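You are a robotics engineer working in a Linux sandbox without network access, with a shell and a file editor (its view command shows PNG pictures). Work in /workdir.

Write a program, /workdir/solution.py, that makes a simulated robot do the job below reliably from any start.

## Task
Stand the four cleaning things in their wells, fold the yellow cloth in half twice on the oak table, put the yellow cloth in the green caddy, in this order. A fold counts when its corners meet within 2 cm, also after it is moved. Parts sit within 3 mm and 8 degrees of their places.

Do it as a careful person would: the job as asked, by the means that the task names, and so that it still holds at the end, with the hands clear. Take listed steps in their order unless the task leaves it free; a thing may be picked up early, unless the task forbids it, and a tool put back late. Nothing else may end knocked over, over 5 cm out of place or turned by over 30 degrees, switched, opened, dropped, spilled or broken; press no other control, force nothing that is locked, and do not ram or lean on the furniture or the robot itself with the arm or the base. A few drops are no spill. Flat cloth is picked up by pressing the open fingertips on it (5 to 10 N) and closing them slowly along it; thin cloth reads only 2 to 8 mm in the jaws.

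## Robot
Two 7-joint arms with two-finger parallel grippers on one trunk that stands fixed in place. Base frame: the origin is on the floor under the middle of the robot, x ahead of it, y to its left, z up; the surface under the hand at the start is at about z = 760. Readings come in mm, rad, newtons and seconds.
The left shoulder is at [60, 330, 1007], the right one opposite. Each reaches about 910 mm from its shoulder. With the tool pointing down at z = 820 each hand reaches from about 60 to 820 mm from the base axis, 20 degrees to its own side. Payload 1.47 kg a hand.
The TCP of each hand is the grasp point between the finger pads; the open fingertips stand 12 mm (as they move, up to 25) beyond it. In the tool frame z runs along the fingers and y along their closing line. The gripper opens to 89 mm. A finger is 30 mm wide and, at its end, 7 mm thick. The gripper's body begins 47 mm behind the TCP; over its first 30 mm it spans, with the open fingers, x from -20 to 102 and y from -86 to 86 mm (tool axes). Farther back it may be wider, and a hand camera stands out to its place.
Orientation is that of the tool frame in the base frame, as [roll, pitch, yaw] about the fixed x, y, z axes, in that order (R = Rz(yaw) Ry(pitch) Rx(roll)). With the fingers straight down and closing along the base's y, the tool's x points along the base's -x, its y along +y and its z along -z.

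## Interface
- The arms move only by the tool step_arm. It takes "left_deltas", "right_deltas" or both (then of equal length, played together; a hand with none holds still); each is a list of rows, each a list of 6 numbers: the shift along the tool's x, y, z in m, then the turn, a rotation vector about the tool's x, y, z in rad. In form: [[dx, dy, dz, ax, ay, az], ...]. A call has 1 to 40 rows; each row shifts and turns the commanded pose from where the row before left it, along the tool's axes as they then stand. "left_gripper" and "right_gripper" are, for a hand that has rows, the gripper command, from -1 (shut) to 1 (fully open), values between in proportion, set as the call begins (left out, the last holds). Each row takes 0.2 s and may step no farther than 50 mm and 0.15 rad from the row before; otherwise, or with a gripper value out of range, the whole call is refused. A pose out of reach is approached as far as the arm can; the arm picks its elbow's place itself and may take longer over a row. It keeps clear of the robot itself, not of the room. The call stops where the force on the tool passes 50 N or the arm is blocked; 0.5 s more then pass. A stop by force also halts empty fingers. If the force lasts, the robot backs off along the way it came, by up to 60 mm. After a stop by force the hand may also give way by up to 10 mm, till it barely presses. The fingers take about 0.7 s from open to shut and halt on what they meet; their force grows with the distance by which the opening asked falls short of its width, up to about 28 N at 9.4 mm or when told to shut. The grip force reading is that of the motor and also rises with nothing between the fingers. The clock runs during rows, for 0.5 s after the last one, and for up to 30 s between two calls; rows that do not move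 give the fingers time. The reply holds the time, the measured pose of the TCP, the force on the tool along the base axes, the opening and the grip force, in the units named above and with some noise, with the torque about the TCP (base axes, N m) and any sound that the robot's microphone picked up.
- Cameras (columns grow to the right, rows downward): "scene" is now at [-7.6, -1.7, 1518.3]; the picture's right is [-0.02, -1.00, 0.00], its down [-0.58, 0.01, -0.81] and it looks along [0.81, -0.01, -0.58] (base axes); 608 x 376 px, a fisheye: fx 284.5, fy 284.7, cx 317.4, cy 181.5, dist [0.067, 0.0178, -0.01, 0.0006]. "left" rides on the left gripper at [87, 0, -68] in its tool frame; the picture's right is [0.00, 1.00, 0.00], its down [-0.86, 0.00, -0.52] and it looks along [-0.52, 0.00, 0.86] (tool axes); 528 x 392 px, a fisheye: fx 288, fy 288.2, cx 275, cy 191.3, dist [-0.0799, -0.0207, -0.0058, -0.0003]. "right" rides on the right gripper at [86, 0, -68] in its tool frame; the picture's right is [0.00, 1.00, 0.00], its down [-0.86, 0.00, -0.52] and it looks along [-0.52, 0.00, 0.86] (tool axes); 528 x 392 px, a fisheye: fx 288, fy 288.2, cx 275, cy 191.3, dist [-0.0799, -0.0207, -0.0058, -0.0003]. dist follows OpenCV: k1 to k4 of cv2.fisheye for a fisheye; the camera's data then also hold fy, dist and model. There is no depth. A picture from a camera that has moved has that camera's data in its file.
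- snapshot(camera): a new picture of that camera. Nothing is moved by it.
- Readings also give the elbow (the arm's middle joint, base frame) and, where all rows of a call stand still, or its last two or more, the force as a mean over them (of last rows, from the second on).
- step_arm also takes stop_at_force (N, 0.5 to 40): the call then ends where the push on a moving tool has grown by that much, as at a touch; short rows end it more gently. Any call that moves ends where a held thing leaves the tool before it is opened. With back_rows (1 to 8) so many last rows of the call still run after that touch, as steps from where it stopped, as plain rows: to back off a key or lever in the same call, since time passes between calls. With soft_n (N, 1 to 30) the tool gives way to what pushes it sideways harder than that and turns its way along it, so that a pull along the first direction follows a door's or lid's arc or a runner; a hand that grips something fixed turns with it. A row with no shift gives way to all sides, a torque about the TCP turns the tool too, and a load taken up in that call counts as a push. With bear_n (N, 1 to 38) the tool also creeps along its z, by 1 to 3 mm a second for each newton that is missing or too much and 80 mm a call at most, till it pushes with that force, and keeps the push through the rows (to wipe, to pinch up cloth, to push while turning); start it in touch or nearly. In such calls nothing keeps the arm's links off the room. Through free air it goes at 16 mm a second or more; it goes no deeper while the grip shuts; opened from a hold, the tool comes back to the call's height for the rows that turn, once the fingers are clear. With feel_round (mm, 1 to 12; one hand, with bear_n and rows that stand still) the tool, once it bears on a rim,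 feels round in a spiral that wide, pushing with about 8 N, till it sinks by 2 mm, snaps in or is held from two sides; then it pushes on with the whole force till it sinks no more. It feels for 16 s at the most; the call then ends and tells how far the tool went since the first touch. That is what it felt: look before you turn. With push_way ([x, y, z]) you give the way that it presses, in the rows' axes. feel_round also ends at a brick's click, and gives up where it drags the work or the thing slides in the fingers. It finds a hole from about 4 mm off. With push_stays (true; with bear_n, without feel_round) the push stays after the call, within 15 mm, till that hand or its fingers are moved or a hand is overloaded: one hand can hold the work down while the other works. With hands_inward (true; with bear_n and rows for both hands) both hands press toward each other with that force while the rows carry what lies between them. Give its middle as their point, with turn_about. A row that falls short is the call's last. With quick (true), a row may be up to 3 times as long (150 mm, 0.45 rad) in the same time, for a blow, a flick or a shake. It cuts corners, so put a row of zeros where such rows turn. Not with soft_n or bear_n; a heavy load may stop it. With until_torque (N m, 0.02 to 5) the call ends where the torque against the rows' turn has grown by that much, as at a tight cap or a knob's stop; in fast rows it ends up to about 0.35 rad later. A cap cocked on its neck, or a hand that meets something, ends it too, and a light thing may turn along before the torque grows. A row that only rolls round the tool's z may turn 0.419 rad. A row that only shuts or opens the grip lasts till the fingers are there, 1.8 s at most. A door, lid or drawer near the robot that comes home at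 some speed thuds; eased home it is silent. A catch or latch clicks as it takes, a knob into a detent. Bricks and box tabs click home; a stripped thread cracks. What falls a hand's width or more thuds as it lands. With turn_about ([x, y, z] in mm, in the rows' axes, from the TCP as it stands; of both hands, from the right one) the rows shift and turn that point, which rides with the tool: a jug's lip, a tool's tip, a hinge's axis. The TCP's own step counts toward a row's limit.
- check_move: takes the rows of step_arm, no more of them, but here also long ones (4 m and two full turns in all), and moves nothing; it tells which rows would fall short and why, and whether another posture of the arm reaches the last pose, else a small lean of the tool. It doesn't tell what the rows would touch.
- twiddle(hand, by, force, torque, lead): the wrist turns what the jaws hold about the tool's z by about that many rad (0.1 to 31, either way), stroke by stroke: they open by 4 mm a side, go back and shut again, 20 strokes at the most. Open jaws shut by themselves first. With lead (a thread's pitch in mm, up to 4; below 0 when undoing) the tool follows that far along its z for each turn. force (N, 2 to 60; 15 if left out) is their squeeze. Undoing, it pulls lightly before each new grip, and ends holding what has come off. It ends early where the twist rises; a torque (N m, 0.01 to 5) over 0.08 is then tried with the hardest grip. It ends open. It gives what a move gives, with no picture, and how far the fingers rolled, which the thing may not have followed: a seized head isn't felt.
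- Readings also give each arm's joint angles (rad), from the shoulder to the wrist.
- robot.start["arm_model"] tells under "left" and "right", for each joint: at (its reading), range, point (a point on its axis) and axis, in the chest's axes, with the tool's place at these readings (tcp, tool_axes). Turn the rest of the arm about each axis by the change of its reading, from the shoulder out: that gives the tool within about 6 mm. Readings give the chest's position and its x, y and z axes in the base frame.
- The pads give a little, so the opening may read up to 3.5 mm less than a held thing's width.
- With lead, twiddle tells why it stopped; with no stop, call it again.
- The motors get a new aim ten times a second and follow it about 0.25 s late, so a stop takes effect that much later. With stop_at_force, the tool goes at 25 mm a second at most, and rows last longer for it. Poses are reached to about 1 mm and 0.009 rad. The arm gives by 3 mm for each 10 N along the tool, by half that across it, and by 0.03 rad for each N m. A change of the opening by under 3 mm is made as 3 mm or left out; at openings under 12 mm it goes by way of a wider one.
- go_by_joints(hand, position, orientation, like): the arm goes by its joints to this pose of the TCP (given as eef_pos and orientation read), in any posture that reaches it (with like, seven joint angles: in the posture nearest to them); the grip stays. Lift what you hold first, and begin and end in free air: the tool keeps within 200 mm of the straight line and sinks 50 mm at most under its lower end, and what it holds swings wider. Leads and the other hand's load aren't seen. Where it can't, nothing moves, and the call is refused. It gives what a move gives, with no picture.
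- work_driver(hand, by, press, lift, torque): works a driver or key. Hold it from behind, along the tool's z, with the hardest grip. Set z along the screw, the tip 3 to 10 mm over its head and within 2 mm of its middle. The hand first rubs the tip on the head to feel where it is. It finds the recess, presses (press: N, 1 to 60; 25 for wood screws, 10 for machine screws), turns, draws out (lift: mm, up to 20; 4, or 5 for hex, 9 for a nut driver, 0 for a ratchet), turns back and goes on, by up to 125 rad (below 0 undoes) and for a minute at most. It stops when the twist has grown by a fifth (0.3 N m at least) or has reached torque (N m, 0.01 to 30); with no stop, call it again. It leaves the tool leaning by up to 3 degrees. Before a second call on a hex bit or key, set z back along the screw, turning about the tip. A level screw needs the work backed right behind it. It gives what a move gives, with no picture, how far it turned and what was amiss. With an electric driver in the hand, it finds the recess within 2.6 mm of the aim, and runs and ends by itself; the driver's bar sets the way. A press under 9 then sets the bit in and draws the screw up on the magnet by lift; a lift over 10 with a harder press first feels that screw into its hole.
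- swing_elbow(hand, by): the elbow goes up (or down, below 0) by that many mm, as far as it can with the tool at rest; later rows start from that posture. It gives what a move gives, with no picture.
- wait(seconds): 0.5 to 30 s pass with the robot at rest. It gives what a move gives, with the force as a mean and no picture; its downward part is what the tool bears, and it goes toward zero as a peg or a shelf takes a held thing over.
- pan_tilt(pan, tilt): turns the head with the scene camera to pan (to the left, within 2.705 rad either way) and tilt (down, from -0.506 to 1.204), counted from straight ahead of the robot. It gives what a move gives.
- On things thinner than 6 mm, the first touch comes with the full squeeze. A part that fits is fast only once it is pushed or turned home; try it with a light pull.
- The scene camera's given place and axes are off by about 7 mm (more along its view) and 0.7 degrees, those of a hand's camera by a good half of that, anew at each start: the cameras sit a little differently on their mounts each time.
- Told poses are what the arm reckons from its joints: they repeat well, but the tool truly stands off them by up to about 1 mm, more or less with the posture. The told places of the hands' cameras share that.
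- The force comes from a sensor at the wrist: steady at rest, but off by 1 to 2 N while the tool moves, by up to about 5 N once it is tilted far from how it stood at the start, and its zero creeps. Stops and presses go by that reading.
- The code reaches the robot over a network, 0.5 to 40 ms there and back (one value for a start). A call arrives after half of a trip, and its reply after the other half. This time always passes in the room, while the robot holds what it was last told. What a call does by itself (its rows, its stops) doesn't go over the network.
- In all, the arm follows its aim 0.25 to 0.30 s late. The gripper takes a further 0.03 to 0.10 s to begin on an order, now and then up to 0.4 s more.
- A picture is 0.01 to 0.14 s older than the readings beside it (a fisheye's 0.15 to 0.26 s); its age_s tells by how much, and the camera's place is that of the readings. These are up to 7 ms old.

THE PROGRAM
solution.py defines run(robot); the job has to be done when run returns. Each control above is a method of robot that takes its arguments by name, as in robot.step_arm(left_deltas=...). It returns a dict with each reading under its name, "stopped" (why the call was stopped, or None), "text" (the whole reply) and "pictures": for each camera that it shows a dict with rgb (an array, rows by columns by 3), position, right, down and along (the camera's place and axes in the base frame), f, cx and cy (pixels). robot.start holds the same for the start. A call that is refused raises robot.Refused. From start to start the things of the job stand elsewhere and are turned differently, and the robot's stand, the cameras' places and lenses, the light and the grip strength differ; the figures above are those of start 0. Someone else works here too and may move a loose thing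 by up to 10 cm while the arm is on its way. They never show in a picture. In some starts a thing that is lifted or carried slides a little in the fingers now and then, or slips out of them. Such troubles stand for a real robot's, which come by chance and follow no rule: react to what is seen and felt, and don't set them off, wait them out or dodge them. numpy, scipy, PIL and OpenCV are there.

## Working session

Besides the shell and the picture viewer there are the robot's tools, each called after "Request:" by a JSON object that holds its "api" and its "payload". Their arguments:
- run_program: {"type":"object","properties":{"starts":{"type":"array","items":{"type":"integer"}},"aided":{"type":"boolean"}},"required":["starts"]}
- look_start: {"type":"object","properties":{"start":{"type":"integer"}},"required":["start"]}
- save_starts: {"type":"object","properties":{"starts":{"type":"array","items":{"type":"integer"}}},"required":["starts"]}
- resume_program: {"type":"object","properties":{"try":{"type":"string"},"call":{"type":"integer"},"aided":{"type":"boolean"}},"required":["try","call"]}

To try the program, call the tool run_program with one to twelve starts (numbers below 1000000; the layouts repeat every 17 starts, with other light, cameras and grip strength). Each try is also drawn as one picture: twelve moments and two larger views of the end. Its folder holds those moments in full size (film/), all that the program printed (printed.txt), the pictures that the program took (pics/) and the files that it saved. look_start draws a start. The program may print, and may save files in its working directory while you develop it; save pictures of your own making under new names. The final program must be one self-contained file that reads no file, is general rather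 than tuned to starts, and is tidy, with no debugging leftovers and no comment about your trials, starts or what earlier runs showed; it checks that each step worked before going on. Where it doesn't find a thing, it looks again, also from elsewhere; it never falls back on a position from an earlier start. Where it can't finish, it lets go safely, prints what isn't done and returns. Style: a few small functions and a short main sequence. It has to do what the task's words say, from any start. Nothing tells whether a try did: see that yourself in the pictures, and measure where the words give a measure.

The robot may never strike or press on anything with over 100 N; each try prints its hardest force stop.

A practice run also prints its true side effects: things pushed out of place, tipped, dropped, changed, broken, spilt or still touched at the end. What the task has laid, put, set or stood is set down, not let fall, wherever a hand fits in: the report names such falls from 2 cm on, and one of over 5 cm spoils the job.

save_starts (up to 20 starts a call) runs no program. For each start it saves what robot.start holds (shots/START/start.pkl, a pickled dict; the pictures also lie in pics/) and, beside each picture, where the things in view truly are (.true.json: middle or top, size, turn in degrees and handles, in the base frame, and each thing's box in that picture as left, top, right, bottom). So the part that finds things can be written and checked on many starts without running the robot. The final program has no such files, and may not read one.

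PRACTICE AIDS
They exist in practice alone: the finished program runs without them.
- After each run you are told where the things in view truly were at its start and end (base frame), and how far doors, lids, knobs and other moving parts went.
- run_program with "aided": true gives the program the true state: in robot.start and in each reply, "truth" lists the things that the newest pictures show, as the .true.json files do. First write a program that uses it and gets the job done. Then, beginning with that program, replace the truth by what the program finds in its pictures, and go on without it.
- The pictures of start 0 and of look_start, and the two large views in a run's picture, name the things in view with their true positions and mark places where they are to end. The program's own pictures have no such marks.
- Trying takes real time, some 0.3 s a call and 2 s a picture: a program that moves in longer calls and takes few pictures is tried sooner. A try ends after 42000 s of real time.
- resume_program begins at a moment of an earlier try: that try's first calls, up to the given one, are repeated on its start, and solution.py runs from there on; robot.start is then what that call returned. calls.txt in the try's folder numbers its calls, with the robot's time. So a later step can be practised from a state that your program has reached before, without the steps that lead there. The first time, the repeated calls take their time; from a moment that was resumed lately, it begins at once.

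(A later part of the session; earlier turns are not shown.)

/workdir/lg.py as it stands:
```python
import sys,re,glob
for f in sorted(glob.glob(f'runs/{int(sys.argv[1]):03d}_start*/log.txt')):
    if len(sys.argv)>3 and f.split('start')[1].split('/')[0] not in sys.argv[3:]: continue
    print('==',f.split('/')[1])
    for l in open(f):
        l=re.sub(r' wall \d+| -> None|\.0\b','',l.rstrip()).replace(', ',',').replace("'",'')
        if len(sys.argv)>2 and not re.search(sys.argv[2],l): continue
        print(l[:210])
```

Request:
{"api": "run_program", "payload": {"starts": [86,87,89,91,92,93,94,95,96,97,98,99], "aided": true}}

```text
start 86: the program ran to its end; ended at 453 s after 280 calls; force stops 0; side effects: none; picture: runs/051_start86/film.png
truly, at the start (base frame, mm): green caddy middle [561.0, 137.0, 773.0], turned 74.0 degrees; screen spray middle [745.0, 388.0, 818.0], turned -130.0 degrees; alcohol bottle middle [471.0, 366.0, 805.0], turned 39.0 degrees; swab tube middle [521.0, 478.0, 804.0], turned 45.0 degrees; lens brush middle [592.0, 329.0, 805.0], turned -108.0 degrees; yellow cloth middle [640.0, -189.0, 777.0], its own corners [[630.0, -119.0, 775.0], [603.0, -195.0, 761.0], [634.0, -328.0, 761.0], [720.0, -107.0, 761.0]], 31% lying open; green caddy top [569.0, 165.0, 764.0], turned 74.0 degrees
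truly, at the end (base frame, mm): green caddy middle [561.0, 136.0, 773.0], turned 74.0 degrees; screen spray middle [472.0, 64.0, 822.0], turned -172.0 degrees; alcohol bottle middle [525.0, 49.0, 809.0], turned 20.0 degrees; swab tube middle [571.0, 36.0, 808.0], turned 6.0 degrees; lens brush middle [610.0, 24.0, 809.0], turned -128.0 degrees; yellow cloth middle [568.0, 161.0, 772.0], its own corners [[485.0, 116.0, 765.0], [496.0, 111.0, 771.0], [483.0, 110.0, 769.0], [482.0, 113.0, 768.0]], 24% lying open; oak table top [970.0, -320.0, 760.0], turned -90.0 degrees; green caddy top [569.0, 164.0, 764.0], turned 74.0 degrees; cover screw middle [615.0, -638.0, 799.0], turned -94.0 degrees; cover screw middle [655.0, -641.0, 799.0], turned -94.0 degrees; brick cover middle [630.0, -715.0, 797.0], turned -94.0 degrees; cross screwdriver middle [505.0, -730.0, 775.0], turned -88.0 degrees; grey power brick middle [630.0, -715.0, 777.0], turned -94.0 degrees; cover screw middle [605.0, -789.0, 799.0], turned -94.0 degrees; mains connector middle [765.0, 174.0, 767.0], turned 0.0 degrees; cover screw middle [645.0, -792.0, 799.0], turned -94.0 degrees
truly, parts that move: fan tester switch turns from -9 (shut) to 9 (open) degrees: -9 at the start, -9 to -9 on the way, -9 at the end; current dial turns from 0 (shut) to 240 (open) degrees: -0 at the start, -0 to -0 on the way, -0 at the end; load switch turns from -9 (shut) to 9 (open) degrees: -9 at the start, -9 to -9 on the way, -9 at the end; quiet fan rotor turns from 0 (shut) to 360 (open) degrees: 0 at the start, 0 to 0 on the way, 0 at the end
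Done.

start 87: the program ran to its end; ended at 436 s after 265 calls; force stops 0; side effects: none; picture: runs/051_start87/film.png
truly, at the start (base frame, mm): green caddy middle [591.0, 18.0, 773.0], turned -105.0 degrees; screen spray middle [544.0, 333.0, 818.0], turned 149.0 degrees; alcohol bottle middle [539.0, 224.0, 805.0], turned -149.0 degrees; swab tube middle [726.0, 286.0, 804.0], turned 84.0 degrees; lens brush middle [788.0, 270.0, 805.0], turned -53.0 degrees; yellow cloth middle [547.0, -363.0, 775.0], its own corners [[544.0, -278.0, 767.0], [511.0, -359.0, 761.0], [529.0, -490.0, 761.0], [638.0, -295.0, 761.0]], 29% lying open; green caddy top [584.0, -10.0, 764.0], turned -105.0 degrees; fan tester switch middle [755.0, -92.0, 788.0], turned to -9.0 degrees (shut -9.0, open 9.0); fan tester middle [790.0, -100.0, 776.0], turned -90.0 degrees
truly, at the end (base frame, mm): green caddy middle [590.0, 19.0, 773.0], turned -105.0 degrees; screen spray middle [677.0, 93.0, 822.0], turned 128.0 degrees; alcohol bottle middle [625.0, 107.0, 809.0], turned -115.0 degrees; swab tube middle [579.0, 120.0, 808.0], turned 74.0 degrees; lens brush middle [538.0, 130.0, 809.0], turned -105.0 degrees; yellow cloth middle [576.0, -18.0, 774.0], its own corners [[490.0, -56.0, 765.0], [494.0, -47.0, 773.0], [485.0, -52.0, 772.0], [491.0, -57.0, 768.0]], 22% lying open; oak table top [970.0, -470.0, 760.0], turned -90.0 degrees; green caddy top [582.0, -9.0, 764.0], turned -105.0 degrees; mains connector middle [765.0, 23.0, 767.0], turned 0.0 degrees; cover screw middle [615.0, -788.0, 799.0], turned -94.0 degrees; cover screw middle [655.0, -791.0, 799.0], turned -94.0 degrees; fan tester switch middle [755.0, -92.0, 788.0], turned to -9.0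 degrees (shut -9.0, open 9.0); parts dish middle [765.0, -640.0, 770.0], turned -90.0 degrees; load switch middle [879.0, 31.0, 818.0], turned to -9.0 degrees (shut -9.0, open 9.0); fan tester middle [790.0, -100.0, 776.0], turned -90.0 degrees; current dial middle [877.0, -27.0, 825.0], turned to -0.0 degrees (shut 0.0, open 240.0)
truly, parts that move: fan tester switch turns from -9 (shut) to 9 (open) degrees: -9 at the start, -9 to -9 on the way, -9 at the end; load switch turns from -9 (shut) to 9 (open) degrees: -9 at the start, -9 to -9 on the way, -9 at the end; current dial turns from 0 (shut) to 240 (open) degrees: -0 at the start, -0 to -0 on the way, -0 at the end; power block switch turns from -9 (shut) to 9 (open) degrees: -9 at the start, -9 to -9 on the way, -9 at the end
Done.

start 89: the program ran to its end; ended at 436 s after 258 calls; force stops 0; side effects: none; picture: runs/051_start89/film.png
truly, at the start (base frame, mm): green caddy middle [454.0, 161.0, 773.0], turned -90.0 degrees; screen spray middle [701.0, 235.0, 818.0], turned 43.0 degrees; alcohol bottle middle [397.0, 371.0, 805.0], turned -63.0 degrees; swab tube middle [456.0, 377.0, 804.0], turned -136.0 degrees; lens brush middle [696.0, 388.0, 805.0], turned -99.0 degrees; yellow cloth middle [473.0, -270.0, 777.0], its own corners [[504.0, -208.0, 761.0], [432.0, -256.0, 761.0], [405.0, -385.0, 761.0], [579.0, -250.0, 761.0]], 27% lying open; green caddy top [454.0, 132.0, 764.0], turned -90.0 degrees; fan tester switch middle [655.0, 8.0, 788.0], turned to -9.0 degrees (shut -9.0, open 9.0); fan tester middle [690.0, 0.0, 776.0], turned -90.0 degrees; mains connector middle [665.0, 123.0, 767.0], turned 0.0 degrees; fan tester battery middle [732.0, 0.0,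 771.0], turned -90.0 degrees; current dial middle [777.0, 73.0, 825.0], turned to -0.0 degrees (shut 0.0, open 240.0); load tester middle [814.0, 100.0, 789.0], turned -90.0 degrees
truly, at the end (base frame, mm): green caddy middle [455.0, 161.0, 773.0], turned -91.0 degrees; screen spray middle [523.0, 254.0, 822.0], turned 51.0 degrees; alcohol bottle middle [467.0, 254.0, 809.0], turned -106.0 degrees; swab tube middle [419.0, 255.0, 808.0], turned -147.0 degrees; lens brush middle [378.0, 255.0, 809.0], turned -143.0 degrees; yellow cloth middle [454.0, 121.0, 777.0], its own corners [[389.0, 57.0, 765.0], [399.0, 60.0, 771.0], [391.0, 54.0, 771.0], [393.0, 58.0, 767.0]], 22% lying open; green caddy top [455.0, 132.0, 764.0], turned -91.0 degrees; cover screw middle [515.0, -688.0, 799.0], turned -94.0 degrees; cover screw middle [555.0, -691.0, 799.0], turned -94.0 degrees; parts dish middle [665.0, -540.0, 770.0], turned -90.0 degrees; brick cover middle [530.0, -765.0, 797.0], turned -94.0 degrees; grey power brick middle [530.0, -765.0, 777.0], turned -94.0 degrees; mains connector middle [665.0, 123.0, 767.0], turned 0.0 degrees; cross screwdriver middle [405.0, -780.0, 775.0], turned -88.0 degrees; case screw middle [759.0, -393.0, 802.0], turned -62.0 degrees; cover screw middle [505.0, -840.0, 799.0], turned -94.0 degrees
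truly, parts that move: fan tester switch turns from -9 (shut) to 9 (open) degrees: -9 at the start, -9 to -9 on the way, -9 at the end; current dial turns from 0 (shut) to 240 (open) degrees: -0 at the start, -0 to -0 on the way, -0 at the end; load switch turns from -9 (shut) to 9 (open) degrees: -9 at the start, -9 to -9 on the way, -9 at the end; power block switch turns from -9 (shut) to 9 (open) degrees: -9 at the start, -9 to -9 on the way, -9 at the end; blower rotor turns from 0 (shut) to 360 (open) degrees: 0 at the start, 0 to 0 on the way, 0 at the end
Done.

start 91: the program ran to its end; ended at 421 s after 262 calls; force stops 0; side effects: none; picture: runs/051_start91/film.png
truly, at the start (base frame, mm): green caddy middle [534.0, 80.0, 773.0], turned -98.0 degrees; screen spray middle [402.0, 386.0, 818.0], turned -33.0 degrees; alcohol bottle middle [500.0, 369.0, 805.0], turned 42.0 degrees; swab tube middle [550.0, 303.0, 804.0], turned 35.0 degrees; lens brush middle [695.0, 321.0, 805.0], turned -124.0 degrees; yellow cloth middle [468.0, -270.0, 774.0], its own corners [[473.0, -204.0, 768.0], [436.0, -271.0, 761.0], [483.0, -402.0, 761.0], [534.0, -187.0, 761.0]], 27% lying open; green caddy top [529.0, 51.0, 764.0], turned -98.0 degrees; fan tester switch middle [705.0, -42.0, 788.0], turned to -9.0 degrees (shut -9.0, open 9.0); fan tester middle [740.0, -50.0, 776.0], turned -90.0 degrees; mains connector middle [715.0, 73.0, 767.0], turned 0.0 degrees; fan tester battery middle [782.0, -50.0, 771.0], turned -90.0 degrees; current dial middle [827.0, 23.0, 825.0], turned to -0.0 degrees (shut 0.0, open 240.0)
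truly, at the end (base frame, mm): green caddy middle [532.0, 80.0, 773.0], turned -99.0 degrees; screen spray middle [612.0, 163.0, 822.0], turned -51.0 degrees; alcohol bottle middle [557.0, 172.0, 809.0], turned 26.0 degrees; swab tube middle [510.0, 178.0, 808.0], turned 37.0 degrees; lens brush middle [470.0, 185.0, 809.0], turned -142.0 degrees; yellow cloth middle [518.0, 52.0, 772.0], its own corners [[438.0, 0.0, 765.0], [447.0, 3.0, 773.0], [438.0, -4.0, 775.0], [439.0, -1.0, 772.0]], 24% lying open; oak table top [920.0, -420.0, 760.0], turned -90.0 degrees; green caddy top [528.0, 51.0, 764.0], turned -99.0 degrees; cover screw middle [565.0, -738.0, 799.0], turned -94.0 degrees; cover screw middle [605.0, -741.0, 799.0], turned -94.0 degrees; parts dish middle [715.0, -590.0, 770.0], turned -90.0 degrees; mains connector middle [715.0, 73.0, 767.0], turned 0.0 degrees; brick cover middle [580.0, -815.0, 797.0], turned -94.0 degrees; fan tester switch middle [705.0, -42.0, 788.0], turned to -9.0 degrees (shut -9.0, open 9.0); grey power brick middle [580.0, -815.0, 777.0], turned -94.0 degrees; cross screwdriver middle [455.0, -830.0, 775.0], turned -88.0 degrees
truly, parts that move: fan tester switch turns from -9 (shut) to 9 (open) degrees: -9 at the start, -9 to -9 on the way, -9 at the end; current dial turns from 0 (shut) to 240 (open) degrees: -0 at the start, -0 to -0 on the way, -0 at the end; load switch turns from -9 (shut) to 9 (open) degrees: -9 at the start, -9 to -9 on the way, -9 at the end; blower rotor turns from 0 (shut) to 360 (open) degrees: 0 at the start, 0 to 0 on the way, 0 at the end
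Done.

start 92: the program ran to its end; ended at 496 s after 316 calls; force stops 0; side effects: none; picture: runs/051_start92/film.png
truly, at the start (base frame, mm): green caddy middle [597.0, 51.0, 773.0], turned -94.0 degrees; screen spray middle [697.0, 237.0, 818.0], turned 176.0 degrees; alcohol bottle middle [568.0, 318.0, 805.0], turned 33.0 degrees; swab tube middle [778.0, 268.0, 804.0], turned -141.0 degrees; lens brush middle [610.0, 215.0, 805.0], turned -107.0 degrees; yellow cloth middle [598.0, -306.0, 774.0], its own corners [[617.0, -236.0, 761.0], [557.0, -301.0, 761.0], [596.0, -440.0, 761.0], [692.0, -270.0, 761.0]], 25% lying open; green caddy top [595.0, 22.0, 764.0], turned -94.0 degrees
truly, at the end (base frame, mm): green caddy middle [599.0, 50.0, 773.0], turned -94.0 degrees; screen spray middle [672.0, 139.0, 822.0], turned 178.0 degrees; alcohol bottle middle [617.0, 143.0, 809.0], turned 32.0 degrees; swab tube middle [569.0, 146.0, 808.0], turned -152.0 degrees; lens brush middle [528.0, 148.0, 809.0], turned -7.0 degrees; yellow cloth middle [595.0, 20.0, 774.0], its own corners [[522.0, -44.0, 765.0], [530.0, -36.0, 771.0], [520.0, -44.0, 769.0], [522.0, -45.0, 767.0]], 23% lying open; oak table top [970.0, -420.0, 760.0], turned -90.0 degrees; green caddy top [597.0, 21.0, 764.0], turned -94.0 degrees; cover screw middle [615.0, -738.0, 799.0], turned -94.0 degrees; cover screw middle [655.0, -741.0, 799.0], turned -94.0 degrees; mains connector middle [765.0, 73.0, 767.0], turned 0.0 degrees; fan tester switch middle [755.0, -42.0, 788.0], turned to -9.0 degrees (shut -9.0, open 9.0); parts dish middle [765.0, -590.0, 770.0], turned -90.0 degrees; brick cover middle [630.0, -815.0, 797.0], turned -94.0 degrees; fan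 tester middle [790.0, -50.0, 776.0], turned -90.0 degrees; load switch middle [879.0, 81.0, 818.0], turned to -9.0 degrees (shut -9.0, open 9.0)
truly, parts that move: fan tester switch turns from -9 (shut) to 9 (open) degrees: -9 at the start, -9 to -9 on the way, -9 at the end; current dial turns from 0 (shut) to 240 (open) degrees: -0 at the start, -0 to -0 on the way, -0 at the end; load switch turns from -9 (shut) to 9 (open) degrees: -9 at the start, -9 to -9 on the way, -9 at the end; power block switch turns from -9 (shut) to 9 (open) degrees: -9 at the start, -9 to -9 on the way, -9 at the end; blower rotor turns from 0 (shut) to 360 (open) degrees: 0 at the start, 0 to 0 on the way, 0 at the end
Done.

start 93: the program ran to its end; ended at 442 s after 283 calls; force stops 0; side effects: none; picture: runs/051_start93/film.png
truly, at the start (base frame, mm): green caddy middle [640.0, 100.0, 773.0], turned -86.0 degrees; screen spray middle [625.0, 379.0, 818.0], turned 126.0 degrees; alcohol bottle middle [735.0, 457.0, 805.0], turned -103.0 degrees; swab tube middle [537.0, 500.0, 804.0], turned 22.0 degrees; lens brush middle [742.0, 324.0, 805.0], turned -67.0 degrees; yellow cloth middle [684.0, -161.0, 776.0], its own corners [[696.0, -92.0, 765.0], [648.0, -161.0, 761.0], [686.0, -289.0, 767.0], [781.0, -112.0, 761.0]], 25% lying open; green caddy top [642.0, 71.0, 764.0], turned -86.0 degrees
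truly, at the end (base frame, mm): green caddy middle [641.0, 100.0, 773.0], turned -86.0 degrees; screen spray middle [701.0, 197.0, 822.0], turned 127.0 degrees; alcohol bottle middle [646.0, 194.0, 809.0], turned -109.0 degrees; swab tube middle [598.0, 191.0, 808.0], turned 5.0 degrees; lens brush middle [557.0, 188.0, 809.0], turned -83.0 degrees; yellow cloth middle [634.0, 71.0, 774.0], its own corners [[574.0, -3.0, 768.0], [572.0, 7.0, 772.0], [570.0, -3.0, 773.0], [577.0, -4.0, 769.0]], 23% lying open; oak table top [1020.0, -320.0, 760.0], turned -90.0 degrees; green caddy top [643.0, 71.0, 764.0], turned -86.0 degrees; cover screw middle [665.0, -638.0, 799.0], turned -94.0 degrees; cover screw middle [705.0, -641.0, 799.0], turned -94.0 degrees; cross screwdriver middle [555.0, -730.0, 775.0], turned -88.0 degrees; brick cover middle [680.0, -715.0, 797.0], turned -94.0 degrees; fan tester switch middle [805.0, 58.0, 788.0], turned to -9.0 degrees (shut -9.0, open 9.0); mains connector middle [815.0, 173.0, 767.0], turned 0.0 degrees; grey power brick middle [680.0, -715.0, 777.0], turned -94.0 degrees; cover screw middle [655.0, -790.0, 799.0], turned -94.0 degrees
truly, parts that move: fan tester switch turns from -9 (shut) to 9 (open) degrees: -9 at the start, -9 to -9 on the way, -9 at the end; current dial turns from 0 (shut) to 240 (open) degrees: -0 at the start, -0 to -0 on the way, -0 at the end; load switch turns from -9 (shut) to 9 (open) degrees: -9 at the start, -9 to -9 on the way, -9 at the end; quiet fan rotor turns from 0 (shut) to 360 (open) degrees: 0 at the start, 0 to 0 on the way, 0 at the end
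Done.

start 94: the program ran to its end; ended at 124 s after 74 calls; force stops 0; side effects: none; picture: runs/051_start94/film.png
truly, at the start (base frame, mm): green caddy middle [589.0, 88.0, 773.0], turned -104.0 degrees; screen spray middle [508.0, 404.0, 818.0], turned 110.0 degrees; alcohol bottle middle [564.0, 286.0, 805.0], turned -66.0 degrees; swab tube middle [493.0, 274.0, 804.0], turned 23.0 degrees; lens brush middle [748.0, 410.0, 805.0], turned -86.0 degrees; yellow cloth middle [632.0, -227.0, 776.0], its own corners [[602.0, -156.0, 761.0], [595.0, -242.0, 761.0], [652.0, -354.0, 775.0], [689.0, -143.0, 761.0]], 26% lying open; green caddy top [582.0, 60.0, 764.0], turned -104.0 degrees; fan tester switch middle [755.0, 8.0, 788.0], turned to -9.0 degrees (shut -9.0, open 9.0); fan tester middle [790.0, 0.0, 776.0], turned -90.0 degrees
truly, at the end (base frame, mm): green caddy middle [589.0, 88.0, 773.0], turned -104.0 degrees; screen spray middle [508.0, 404.0, 818.0], turned 110.0 degrees; alcohol bottle middle [614.0, 70.0, 779.0], turned 14.0 degrees; swab tube middle [575.0, 189.0, 808.0], turned 41.0 degrees; lens brush middle [536.0, 198.0, 809.0], turned -157.0 degrees; yellow cloth middle [632.0, -227.0, 776.0], its own corners [[602.0, -156.0, 761.0], [595.0, -242.0, 761.0], [652.0, -354.0, 775.0], [689.0, -143.0, 761.0]], 26% lying open; green caddy top [582.0, 60.0, 764.0], turned -104.0 degrees; cover screw middle [615.0, -688.0, 799.0], turned -94.0 degrees; mains connector middle [765.0, 124.0, 767.0], turned 0.0 degrees; cover screw middle [655.0, -691.0, 799.0], turned -94.0 degrees; fan tester switch middle [755.0, 8.0, 788.0], turned to -9.0 degrees (shut -9.0, open 9.0); brick cover middle [630.0, -765.0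, 797.0], turned -94.0 degrees; cross screwdriver middle [505.0, -780.0, 775.0], turned -88.0 degrees; fan tester middle [790.0, 0.0, 776.0], turned -90.0 degrees; grey power brick middle [630.0, -765.0, 777.0], turned -94.0 degrees; parts dish middle [765.0, -540.0, 770.0], turned -90.0 degrees
truly, parts that move: fan tester switch turns from -9 (shut) to 9 (open) degrees: -9 at the start, -9 to -9 on the way, -9 at the end; current dial turns from 0 (shut) to 240 (open) degrees: -0 at the start, -0 to -0 on the way, -0 at the end; load switch turns from -9 (shut) to 9 (open) degrees: -9 at the start, -9 to -9 on the way, -9 at the end
Not done: standing the cleaning things in their wells, spreading the cloth, the first fold, the second fold, putting the cloth in the caddy (the alcohol bottle has slipped from the jaws).

start 95: the program ran to its end; ended at 402 s after 248 calls; force stops 0; side effects: none; picture: runs/051_start95/film.png
truly, at the start (base frame, mm): green caddy middle [552.0, 147.0, 773.0], turned -91.0 degrees; screen spray middle [729.0, 434.0, 818.0], turned 142.0 degrees; alcohol bottle middle [712.0, 151.0, 805.0], turned 37.0 degrees; swab tube middle [567.0, 341.0, 804.0], turned -79.0 degrees; lens brush middle [691.0, 222.0, 805.0], turned -98.0 degrees; yellow cloth middle [577.0, -186.0, 776.0], its own corners [[580.0, -130.0, 769.0], [535.0, -189.0, 761.0], [580.0, -310.0, 761.0], [661.0, -107.0, 761.0]], 27% lying open; green caddy top [551.0, 118.0, 764.0], turned -91.0 degrees
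truly, at the end (base frame, mm): green caddy middle [553.0, 146.0, 773.0], turned -91.0 degrees; screen spray middle [622.0, 238.0, 822.0], turned 132.0 degrees; alcohol bottle middle [567.0, 240.0, 809.0], turned 51.0 degrees; swab tube middle [519.0, 242.0, 808.0], turned -83.0 degrees; lens brush middle [478.0, 242.0, 809.0], turned 175.0 degrees; yellow cloth middle [557.0, 116.0, 772.0], its own corners [[492.0, 48.0, 765.0], [498.0, 51.0, 772.0], [490.0, 44.0, 773.0], [491.0, 46.0, 767.0]], 23% lying open; oak table top [970.0, -370.0, 760.0], turned -90.0 degrees; green caddy top [553.0, 117.0, 764.0], turned -91.0 degrees; cover screw middle [615.0, -688.0, 799.0], turned -94.0 degrees; cover screw middle [655.0, -691.0, 799.0], turned -94.0 degrees; brick cover middle [630.0, -765.0, 797.0], turned -94.0 degrees; cross screwdriver middle [505.0, -780.0, 775.0], turned -88.0 degrees; grey power brick middle [630.0, -765.0, 777.0], turned -94.0 degrees; parts dish middle [765.0, -540.0, 770.0], turned -90.0 degrees; mains connector middle [765.0, 123.0, 767.0], turned 0.0 degrees; cover screw middle [605.0, -840.0, 799.0], turned -94.0 degrees
truly, parts that move: fan tester switch turns from -9 (shut) to 9 (open) degrees: -9 at the start, -9 to -9 on the way, -9 at the end; load switch turns from -9 (shut) to 9 (open) degrees: -9 at the start, -9 to -9 on the way, -9 at the end; current dial turns from 0 (shut) to 240 (open) degrees: -0 at the start, -0 to -0 on the way, -0 at the end
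Done.

start 96: the program ran to its end; ended at 424 s after 259 calls; force stops 0; side effects: none; picture: runs/051_start96/film.png
truly, at the start (base frame, mm): green caddy middle [575.0, 162.0, 773.0], turned 114.0 degrees; screen spray middle [506.0, 408.0, 818.0], turned -118.0 degrees; alcohol bottle middle [600.0, 359.0, 805.0], turned -151.0 degrees; swab tube middle [781.0, 446.0, 804.0], turned 82.0 degrees; lens brush middle [683.0, 392.0, 805.0], turned -90.0 degrees; yellow cloth middle [594.0, -161.0, 776.0], its own corners [[600.0, -96.0, 771.0], [562.0, -157.0, 761.0], [595.0, -280.0, 761.0], [678.0, -93.0, 761.0]], 25% lying open; green caddy top [563.0, 188.0, 764.0], turned 114.0 degrees
truly, at the end (base frame, mm): green caddy middle [575.0, 162.0, 773.0], turned 114.0 degrees; screen spray middle [554.0, 48.0, 822.0], turned -157.0 degrees; alcohol bottle middle [603.0, 71.0, 809.0], turned -110.0 degrees; swab tube middle [647.0, 92.0, 808.0], turned 94.0 degrees; lens brush middle [685.0, 109.0, 809.0], turned -72.0 degrees; yellow cloth middle [568.0, 186.0, 773.0], its own corners [[536.0, 100.0, 765.0], [533.0, 108.0, 771.0], [533.0, 97.0, 769.0], [538.0, 97.0, 767.0]], 23% lying open; oak table top [970.0, -370.0, 760.0], turned -90.0 degrees; green caddy top [563.0, 188.0, 764.0], turned 114.0 degrees; cover screw middle [615.0, -688.0, 799.0], turned -94.0 degrees; cover screw middle [655.0, -691.0, 799.0], turned -94.0 degrees; brick cover middle [630.0, -765.0, 797.0], turned -94.0 degrees; cross screwdriver middle [505.0, -780.0, 775.0], turned -88.0 degrees; grey power brick middle [630.0, -765.0, 777.0], turned -94.0 degrees; parts dish middle [765.0, -540.0, 770.0], turned -90.0 degrees; mains connector middle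 [765.0, 123.0, 767.0], turned 0.0 degrees; cover screw middle [605.0, -840.0, 799.0], turned -94.0 degrees
truly, parts that move: load switch turns from -9 (shut) to 9 (open) degrees: -9 at the start, -9 to -9 on the way, -9 at the end; fan tester switch turns from -9 (shut) to 9 (open) degrees: -9 at the start, -9 to -9 on the way, -9 at the end; current dial turns from 0 (shut) to 240 (open) degrees: -0 at the start, -0 to -0 on the way, -0 at the end; power block switch turns from -9 (shut) to 9 (open) degrees: -9 at the start, -9 to -9 on the way, -9 at the end; blower rotor turns from 0 (shut) to 360 (open) degrees: 0 at the start, 0 to 0 on the way, 0 at the end
Done.

start 97: the program ran to its end; ended at 606 s after 379 calls; force stops 0; side effects: none; picture: runs/051_start97/film.png
truly, at the start (base frame, mm): green caddy middle [568.0, -21.0, 773.0], turned -81.0 degrees; screen spray middle [751.0, 321.0, 818.0], turned 107.0 degrees; alcohol bottle middle [546.0, 352.0, 805.0], turned 34.0 degrees; swab tube middle [536.0, 206.0, 804.0], turned 127.0 degrees; lens brush middle [669.0, 215.0, 805.0], turned -100.0 degrees; yellow cloth middle [608.0, -329.0, 776.0], its own corners [[602.0, -260.0, 770.0], [571.0, -327.0, 761.0], [608.0, -451.0, 764.0], [700.0, -263.0, 761.0]], 27% lying open; green caddy top [573.0, -50.0, 764.0], turned -81.0 degrees; fan tester switch middle [755.0, -42.0, 788.0], turned to -9.0 degrees (shut -9.0, open 9.0)
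truly, at the end (base frame, mm): green caddy middle [570.0, -21.0, 773.0], turned -81.0 degrees; screen spray middle [621.0, 83.0, 822.0], turned 119.0 degrees; alcohol bottle middle [566.0, 73.0, 809.0], turned 39.0 degrees; swab tube middle [519.0, 65.0, 808.0], turned 146.0 degrees; lens brush middle [478.0, 59.0, 809.0], turned -106.0 degrees; yellow cloth middle [586.0, -68.0, 774.0], its own corners [[522.0, -138.0, 765.0], [529.0, -127.0, 772.0], [517.0, -134.0, 770.0], [518.0, -134.0, 766.0]], 23% lying open; oak table top [970.0, -420.0, 760.0], turned -90.0 degrees; green caddy top [574.0, -50.0, 764.0], turned -81.0 degrees; cover screw middle [615.0, -738.0, 799.0], turned -94.0 degrees; cover screw middle [655.0, -741.0, 799.0], turned -94.0 degrees; fan tester switch middle [755.0, -42.0, 788.0], turned to -9.0 degrees (shut -9.0, open 9.0); mains connector middle [765.0, 73.0, 767.0], turned 0.0 degrees; parts dish middle [765.0, -590.0, 770.0], turned -90.0 degrees; fan tester middle [790.0, -50.0, 776.0], turned -90.0 degrees; brick cover middle [630.0, -815.0, 797.0], turned -94.0 degrees; cross screwdriver middle [505.0, -830.0, 775.0], turned -88.0 degrees
truly, parts that move: fan tester switch turns from -9 (shut) to 9 (open) degrees: -9 at the start, -9 to -9 on the way, -9 at the end; load switch turns from -9 (shut) to 9 (open) degrees: -9 at the start, -9 to -9 on the way, -9 at the end; current dial turns from 0 (shut) to 240 (open) degrees: -0 at the start, -0 to -0 on the way, -0 at the end; power block switch turns from -9 (shut) to 9 (open) degrees: -9 at the start, -9 to -9 on the way, -9 at the end; blower rotor turns from 0 (shut) to 360 (open) degrees: 0 at the start, 0 to 0 on the way, 0 at the end
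Done.

start 98: the program ran to its end; ended at 427 s after 268 calls; force stops 0; side effects: none; picture: runs/051_start98/film.png
truly, at the start (base frame, mm): green caddy middle [546.0, 8.0, 773.0], turned -89.0 degrees; screen spray middle [439.0, 278.0, 818.0], turned 171.0 degrees; alcohol bottle middle [774.0, 129.0, 805.0], turned 175.0 degrees; swab tube middle [584.0, 246.0, 804.0], turned 39.0 degrees; lens brush middle [687.0, 153.0, 805.0], turned -61.0 degrees; yellow cloth middle [590.0, -317.0, 776.0], its own corners [[612.0, -248.0, 761.0], [553.0, -302.0, 761.0], [550.0, -438.0, 761.0], [698.0, -287.0, 761.0]], 27% lying open; green caddy top [546.0, -21.0, 764.0], turned -89.0 degrees; fan tester switch middle [705.0, -92.0, 788.0], turned to -9.0 degrees (shut -9.0, open 9.0)
truly, at the end (base frame, mm): green caddy middle [546.0, 8.0, 773.0], turned -89.0 degrees; screen spray middle [611.0, 102.0, 822.0], turned 173.0 degrees; alcohol bottle middle [555.0, 101.0, 809.0], turned -168.0 degrees; swab tube middle [507.0, 102.0, 808.0], turned 50.0 degrees; lens brush middle [466.0, 101.0, 809.0], turned 62.0 degrees; yellow cloth middle [548.0, -38.0, 777.0], its own corners [[481.0, -100.0, 765.0], [480.0, -88.0, 772.0], [476.0, -98.0, 771.0], [482.0, -101.0, 766.0]], 22% lying open; oak table top [920.0, -470.0, 760.0], turned -90.0 degrees; green caddy top [546.0, -21.0, 764.0], turned -89.0 degrees; mains connector middle [715.0, 23.0, 767.0], turned 0.0 degrees; parts dish middle [715.0, -640.0, 770.0], turned -90.0 degrees; cover screw middle [565.0, -788.0, 799.0], turned -94.0 degrees; cover screw middle [605.0, -791.0, 799.0], turned -94.0 degrees; fan tester switch middle [705.0, -92.0, 788.0], turned to -9.0 degrees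 (shut -9.0, open 9.0); fan tester middle [740.0, -100.0, 776.0], turned -90.0 degrees; load switch middle [829.0, 31.0, 818.0], turned to -9.0 degrees (shut -9.0, open 9.0); current dial middle [827.0, -27.0, 825.0], turned to -0.0 degrees (shut 0.0, open 240.0)
truly, parts that move: fan tester switch turns from -9 (shut) to 9 (open) degrees: -9 at the start, -9 to -9 on the way, -9 at the end; load switch turns from -9 (shut) to 9 (open) degrees: -9 at the start, -9 to -9 on the way, -9 at the end; current dial turns from 0 (shut) to 240 (open) degrees: -0 at the start, -0 to -0 on the way, -0 at the end; quiet fan rotor turns from 0 (shut) to 360 (open) degrees: 0 at the start, 0 to 0 on the way, 0 at the end
Done.

start 99: the program ran to its end; ended at 606 s after 372 calls; force stops 0; side effects: none; picture: runs/051_start99/film.png
truly, at the start (base frame, mm): green caddy middle [554.0, 6.0, 773.0], turned 180.0 degrees; screen spray middle [444.0, 238.0, 818.0], turned 29.0 degrees; alcohol bottle middle [561.0, 195.0, 805.0], turned -46.0 degrees; swab tube middle [701.0, 206.0, 804.0], turned 26.0 degrees; lens brush middle [645.0, 172.0, 805.0], turned -75.0 degrees; yellow cloth middle [550.0, -303.0, 774.0], its own corners [[583.0, -238.0, 767.0], [514.0, -280.0, 761.0], [488.0, -410.0, 761.0], [656.0, -278.0, 761.0]], 28% lying open; green caddy top [525.0, 6.0, 764.0], turned 180.0 degrees; fan tester switch middle [705.0, -142.0, 788.0], turned to -9.0 degrees (shut -9.0, open 9.0); fan tester middle [740.0, -150.0, 776.0], turned -90.0 degrees; mains connector middle [715.0, -27.0, 767.0], turned 0.0 degrees
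truly, at the end (base frame, mm): green caddy middle [555.0, 5.0, 773.0], turned 179.0 degrees; screen spray middle [649.0, -62.0, 822.0], turned -42.0 degrees; alcohol bottle middle [649.0, -7.0, 809.0], turned -113.0 degrees; swab tube middle [650.0, 41.0, 808.0], turned -49.0 degrees; lens brush middle [649.0, 82.0, 809.0], turned -91.0 degrees; yellow cloth middle [516.0, 2.0, 776.0], its own corners [[468.0, 72.0, 768.0], [465.0, 69.0, 778.0], [463.0, 78.0, 772.0], [466.0, 71.0, 769.0]], 22% lying open; oak table top [920.0, -520.0, 760.0], turned -90.0 degrees; green caddy top [526.0, 5.0, 764.0], turned 179.0 degrees; mains connector middle [715.0, -27.0, 767.0], turned 0.0 degrees; parts dish middle [715.0, -690.0, 770.0], turned -90.0 degrees; fan tester switch middle [705.0, -142.0, 788.0], turned to -9.0 degrees (shut -9.0, open 9.0); cover screw middle [565.0, -838.0, 799.0], turned -94.0 degrees; load switch middle [829.0, -19.0, 818.0], turned to -9.0 degrees (shut -9.0, open 9.0); cover screw middle [605.0, -841.0, 799.0], turned -94.0 degrees; current dial middle [827.0, -77.0, 825.0], turned to -0.0 degrees (shut 0.0, open 240.0); fan tester middle [740.0, -150.0, 776.0], turned -90.0 degrees
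truly, parts that move: fan tester switch turns from -9 (shut) to 9 (open) degrees: -9 at the start, -9 to -9 on the way, -9 at the end; load switch turns from -9 (shut) to 9 (open) degrees: -9 at the start, -9 to -9 on the way, -9 at the end; current dial turns from 0 (shut) to 240 (open) degrees: -0 at the start, -0 to -0 on the way, -0 at the end; power block switch turns from -9 (shut) to 9 (open) degrees: -9 at the start, -9 to -9 on the way, -9 at the end; quiet fan rotor turns from 0 (shut) to 360 (open) degrees: 0 at the start, 0 to 0 on the way, 0 at the end
Done.
```

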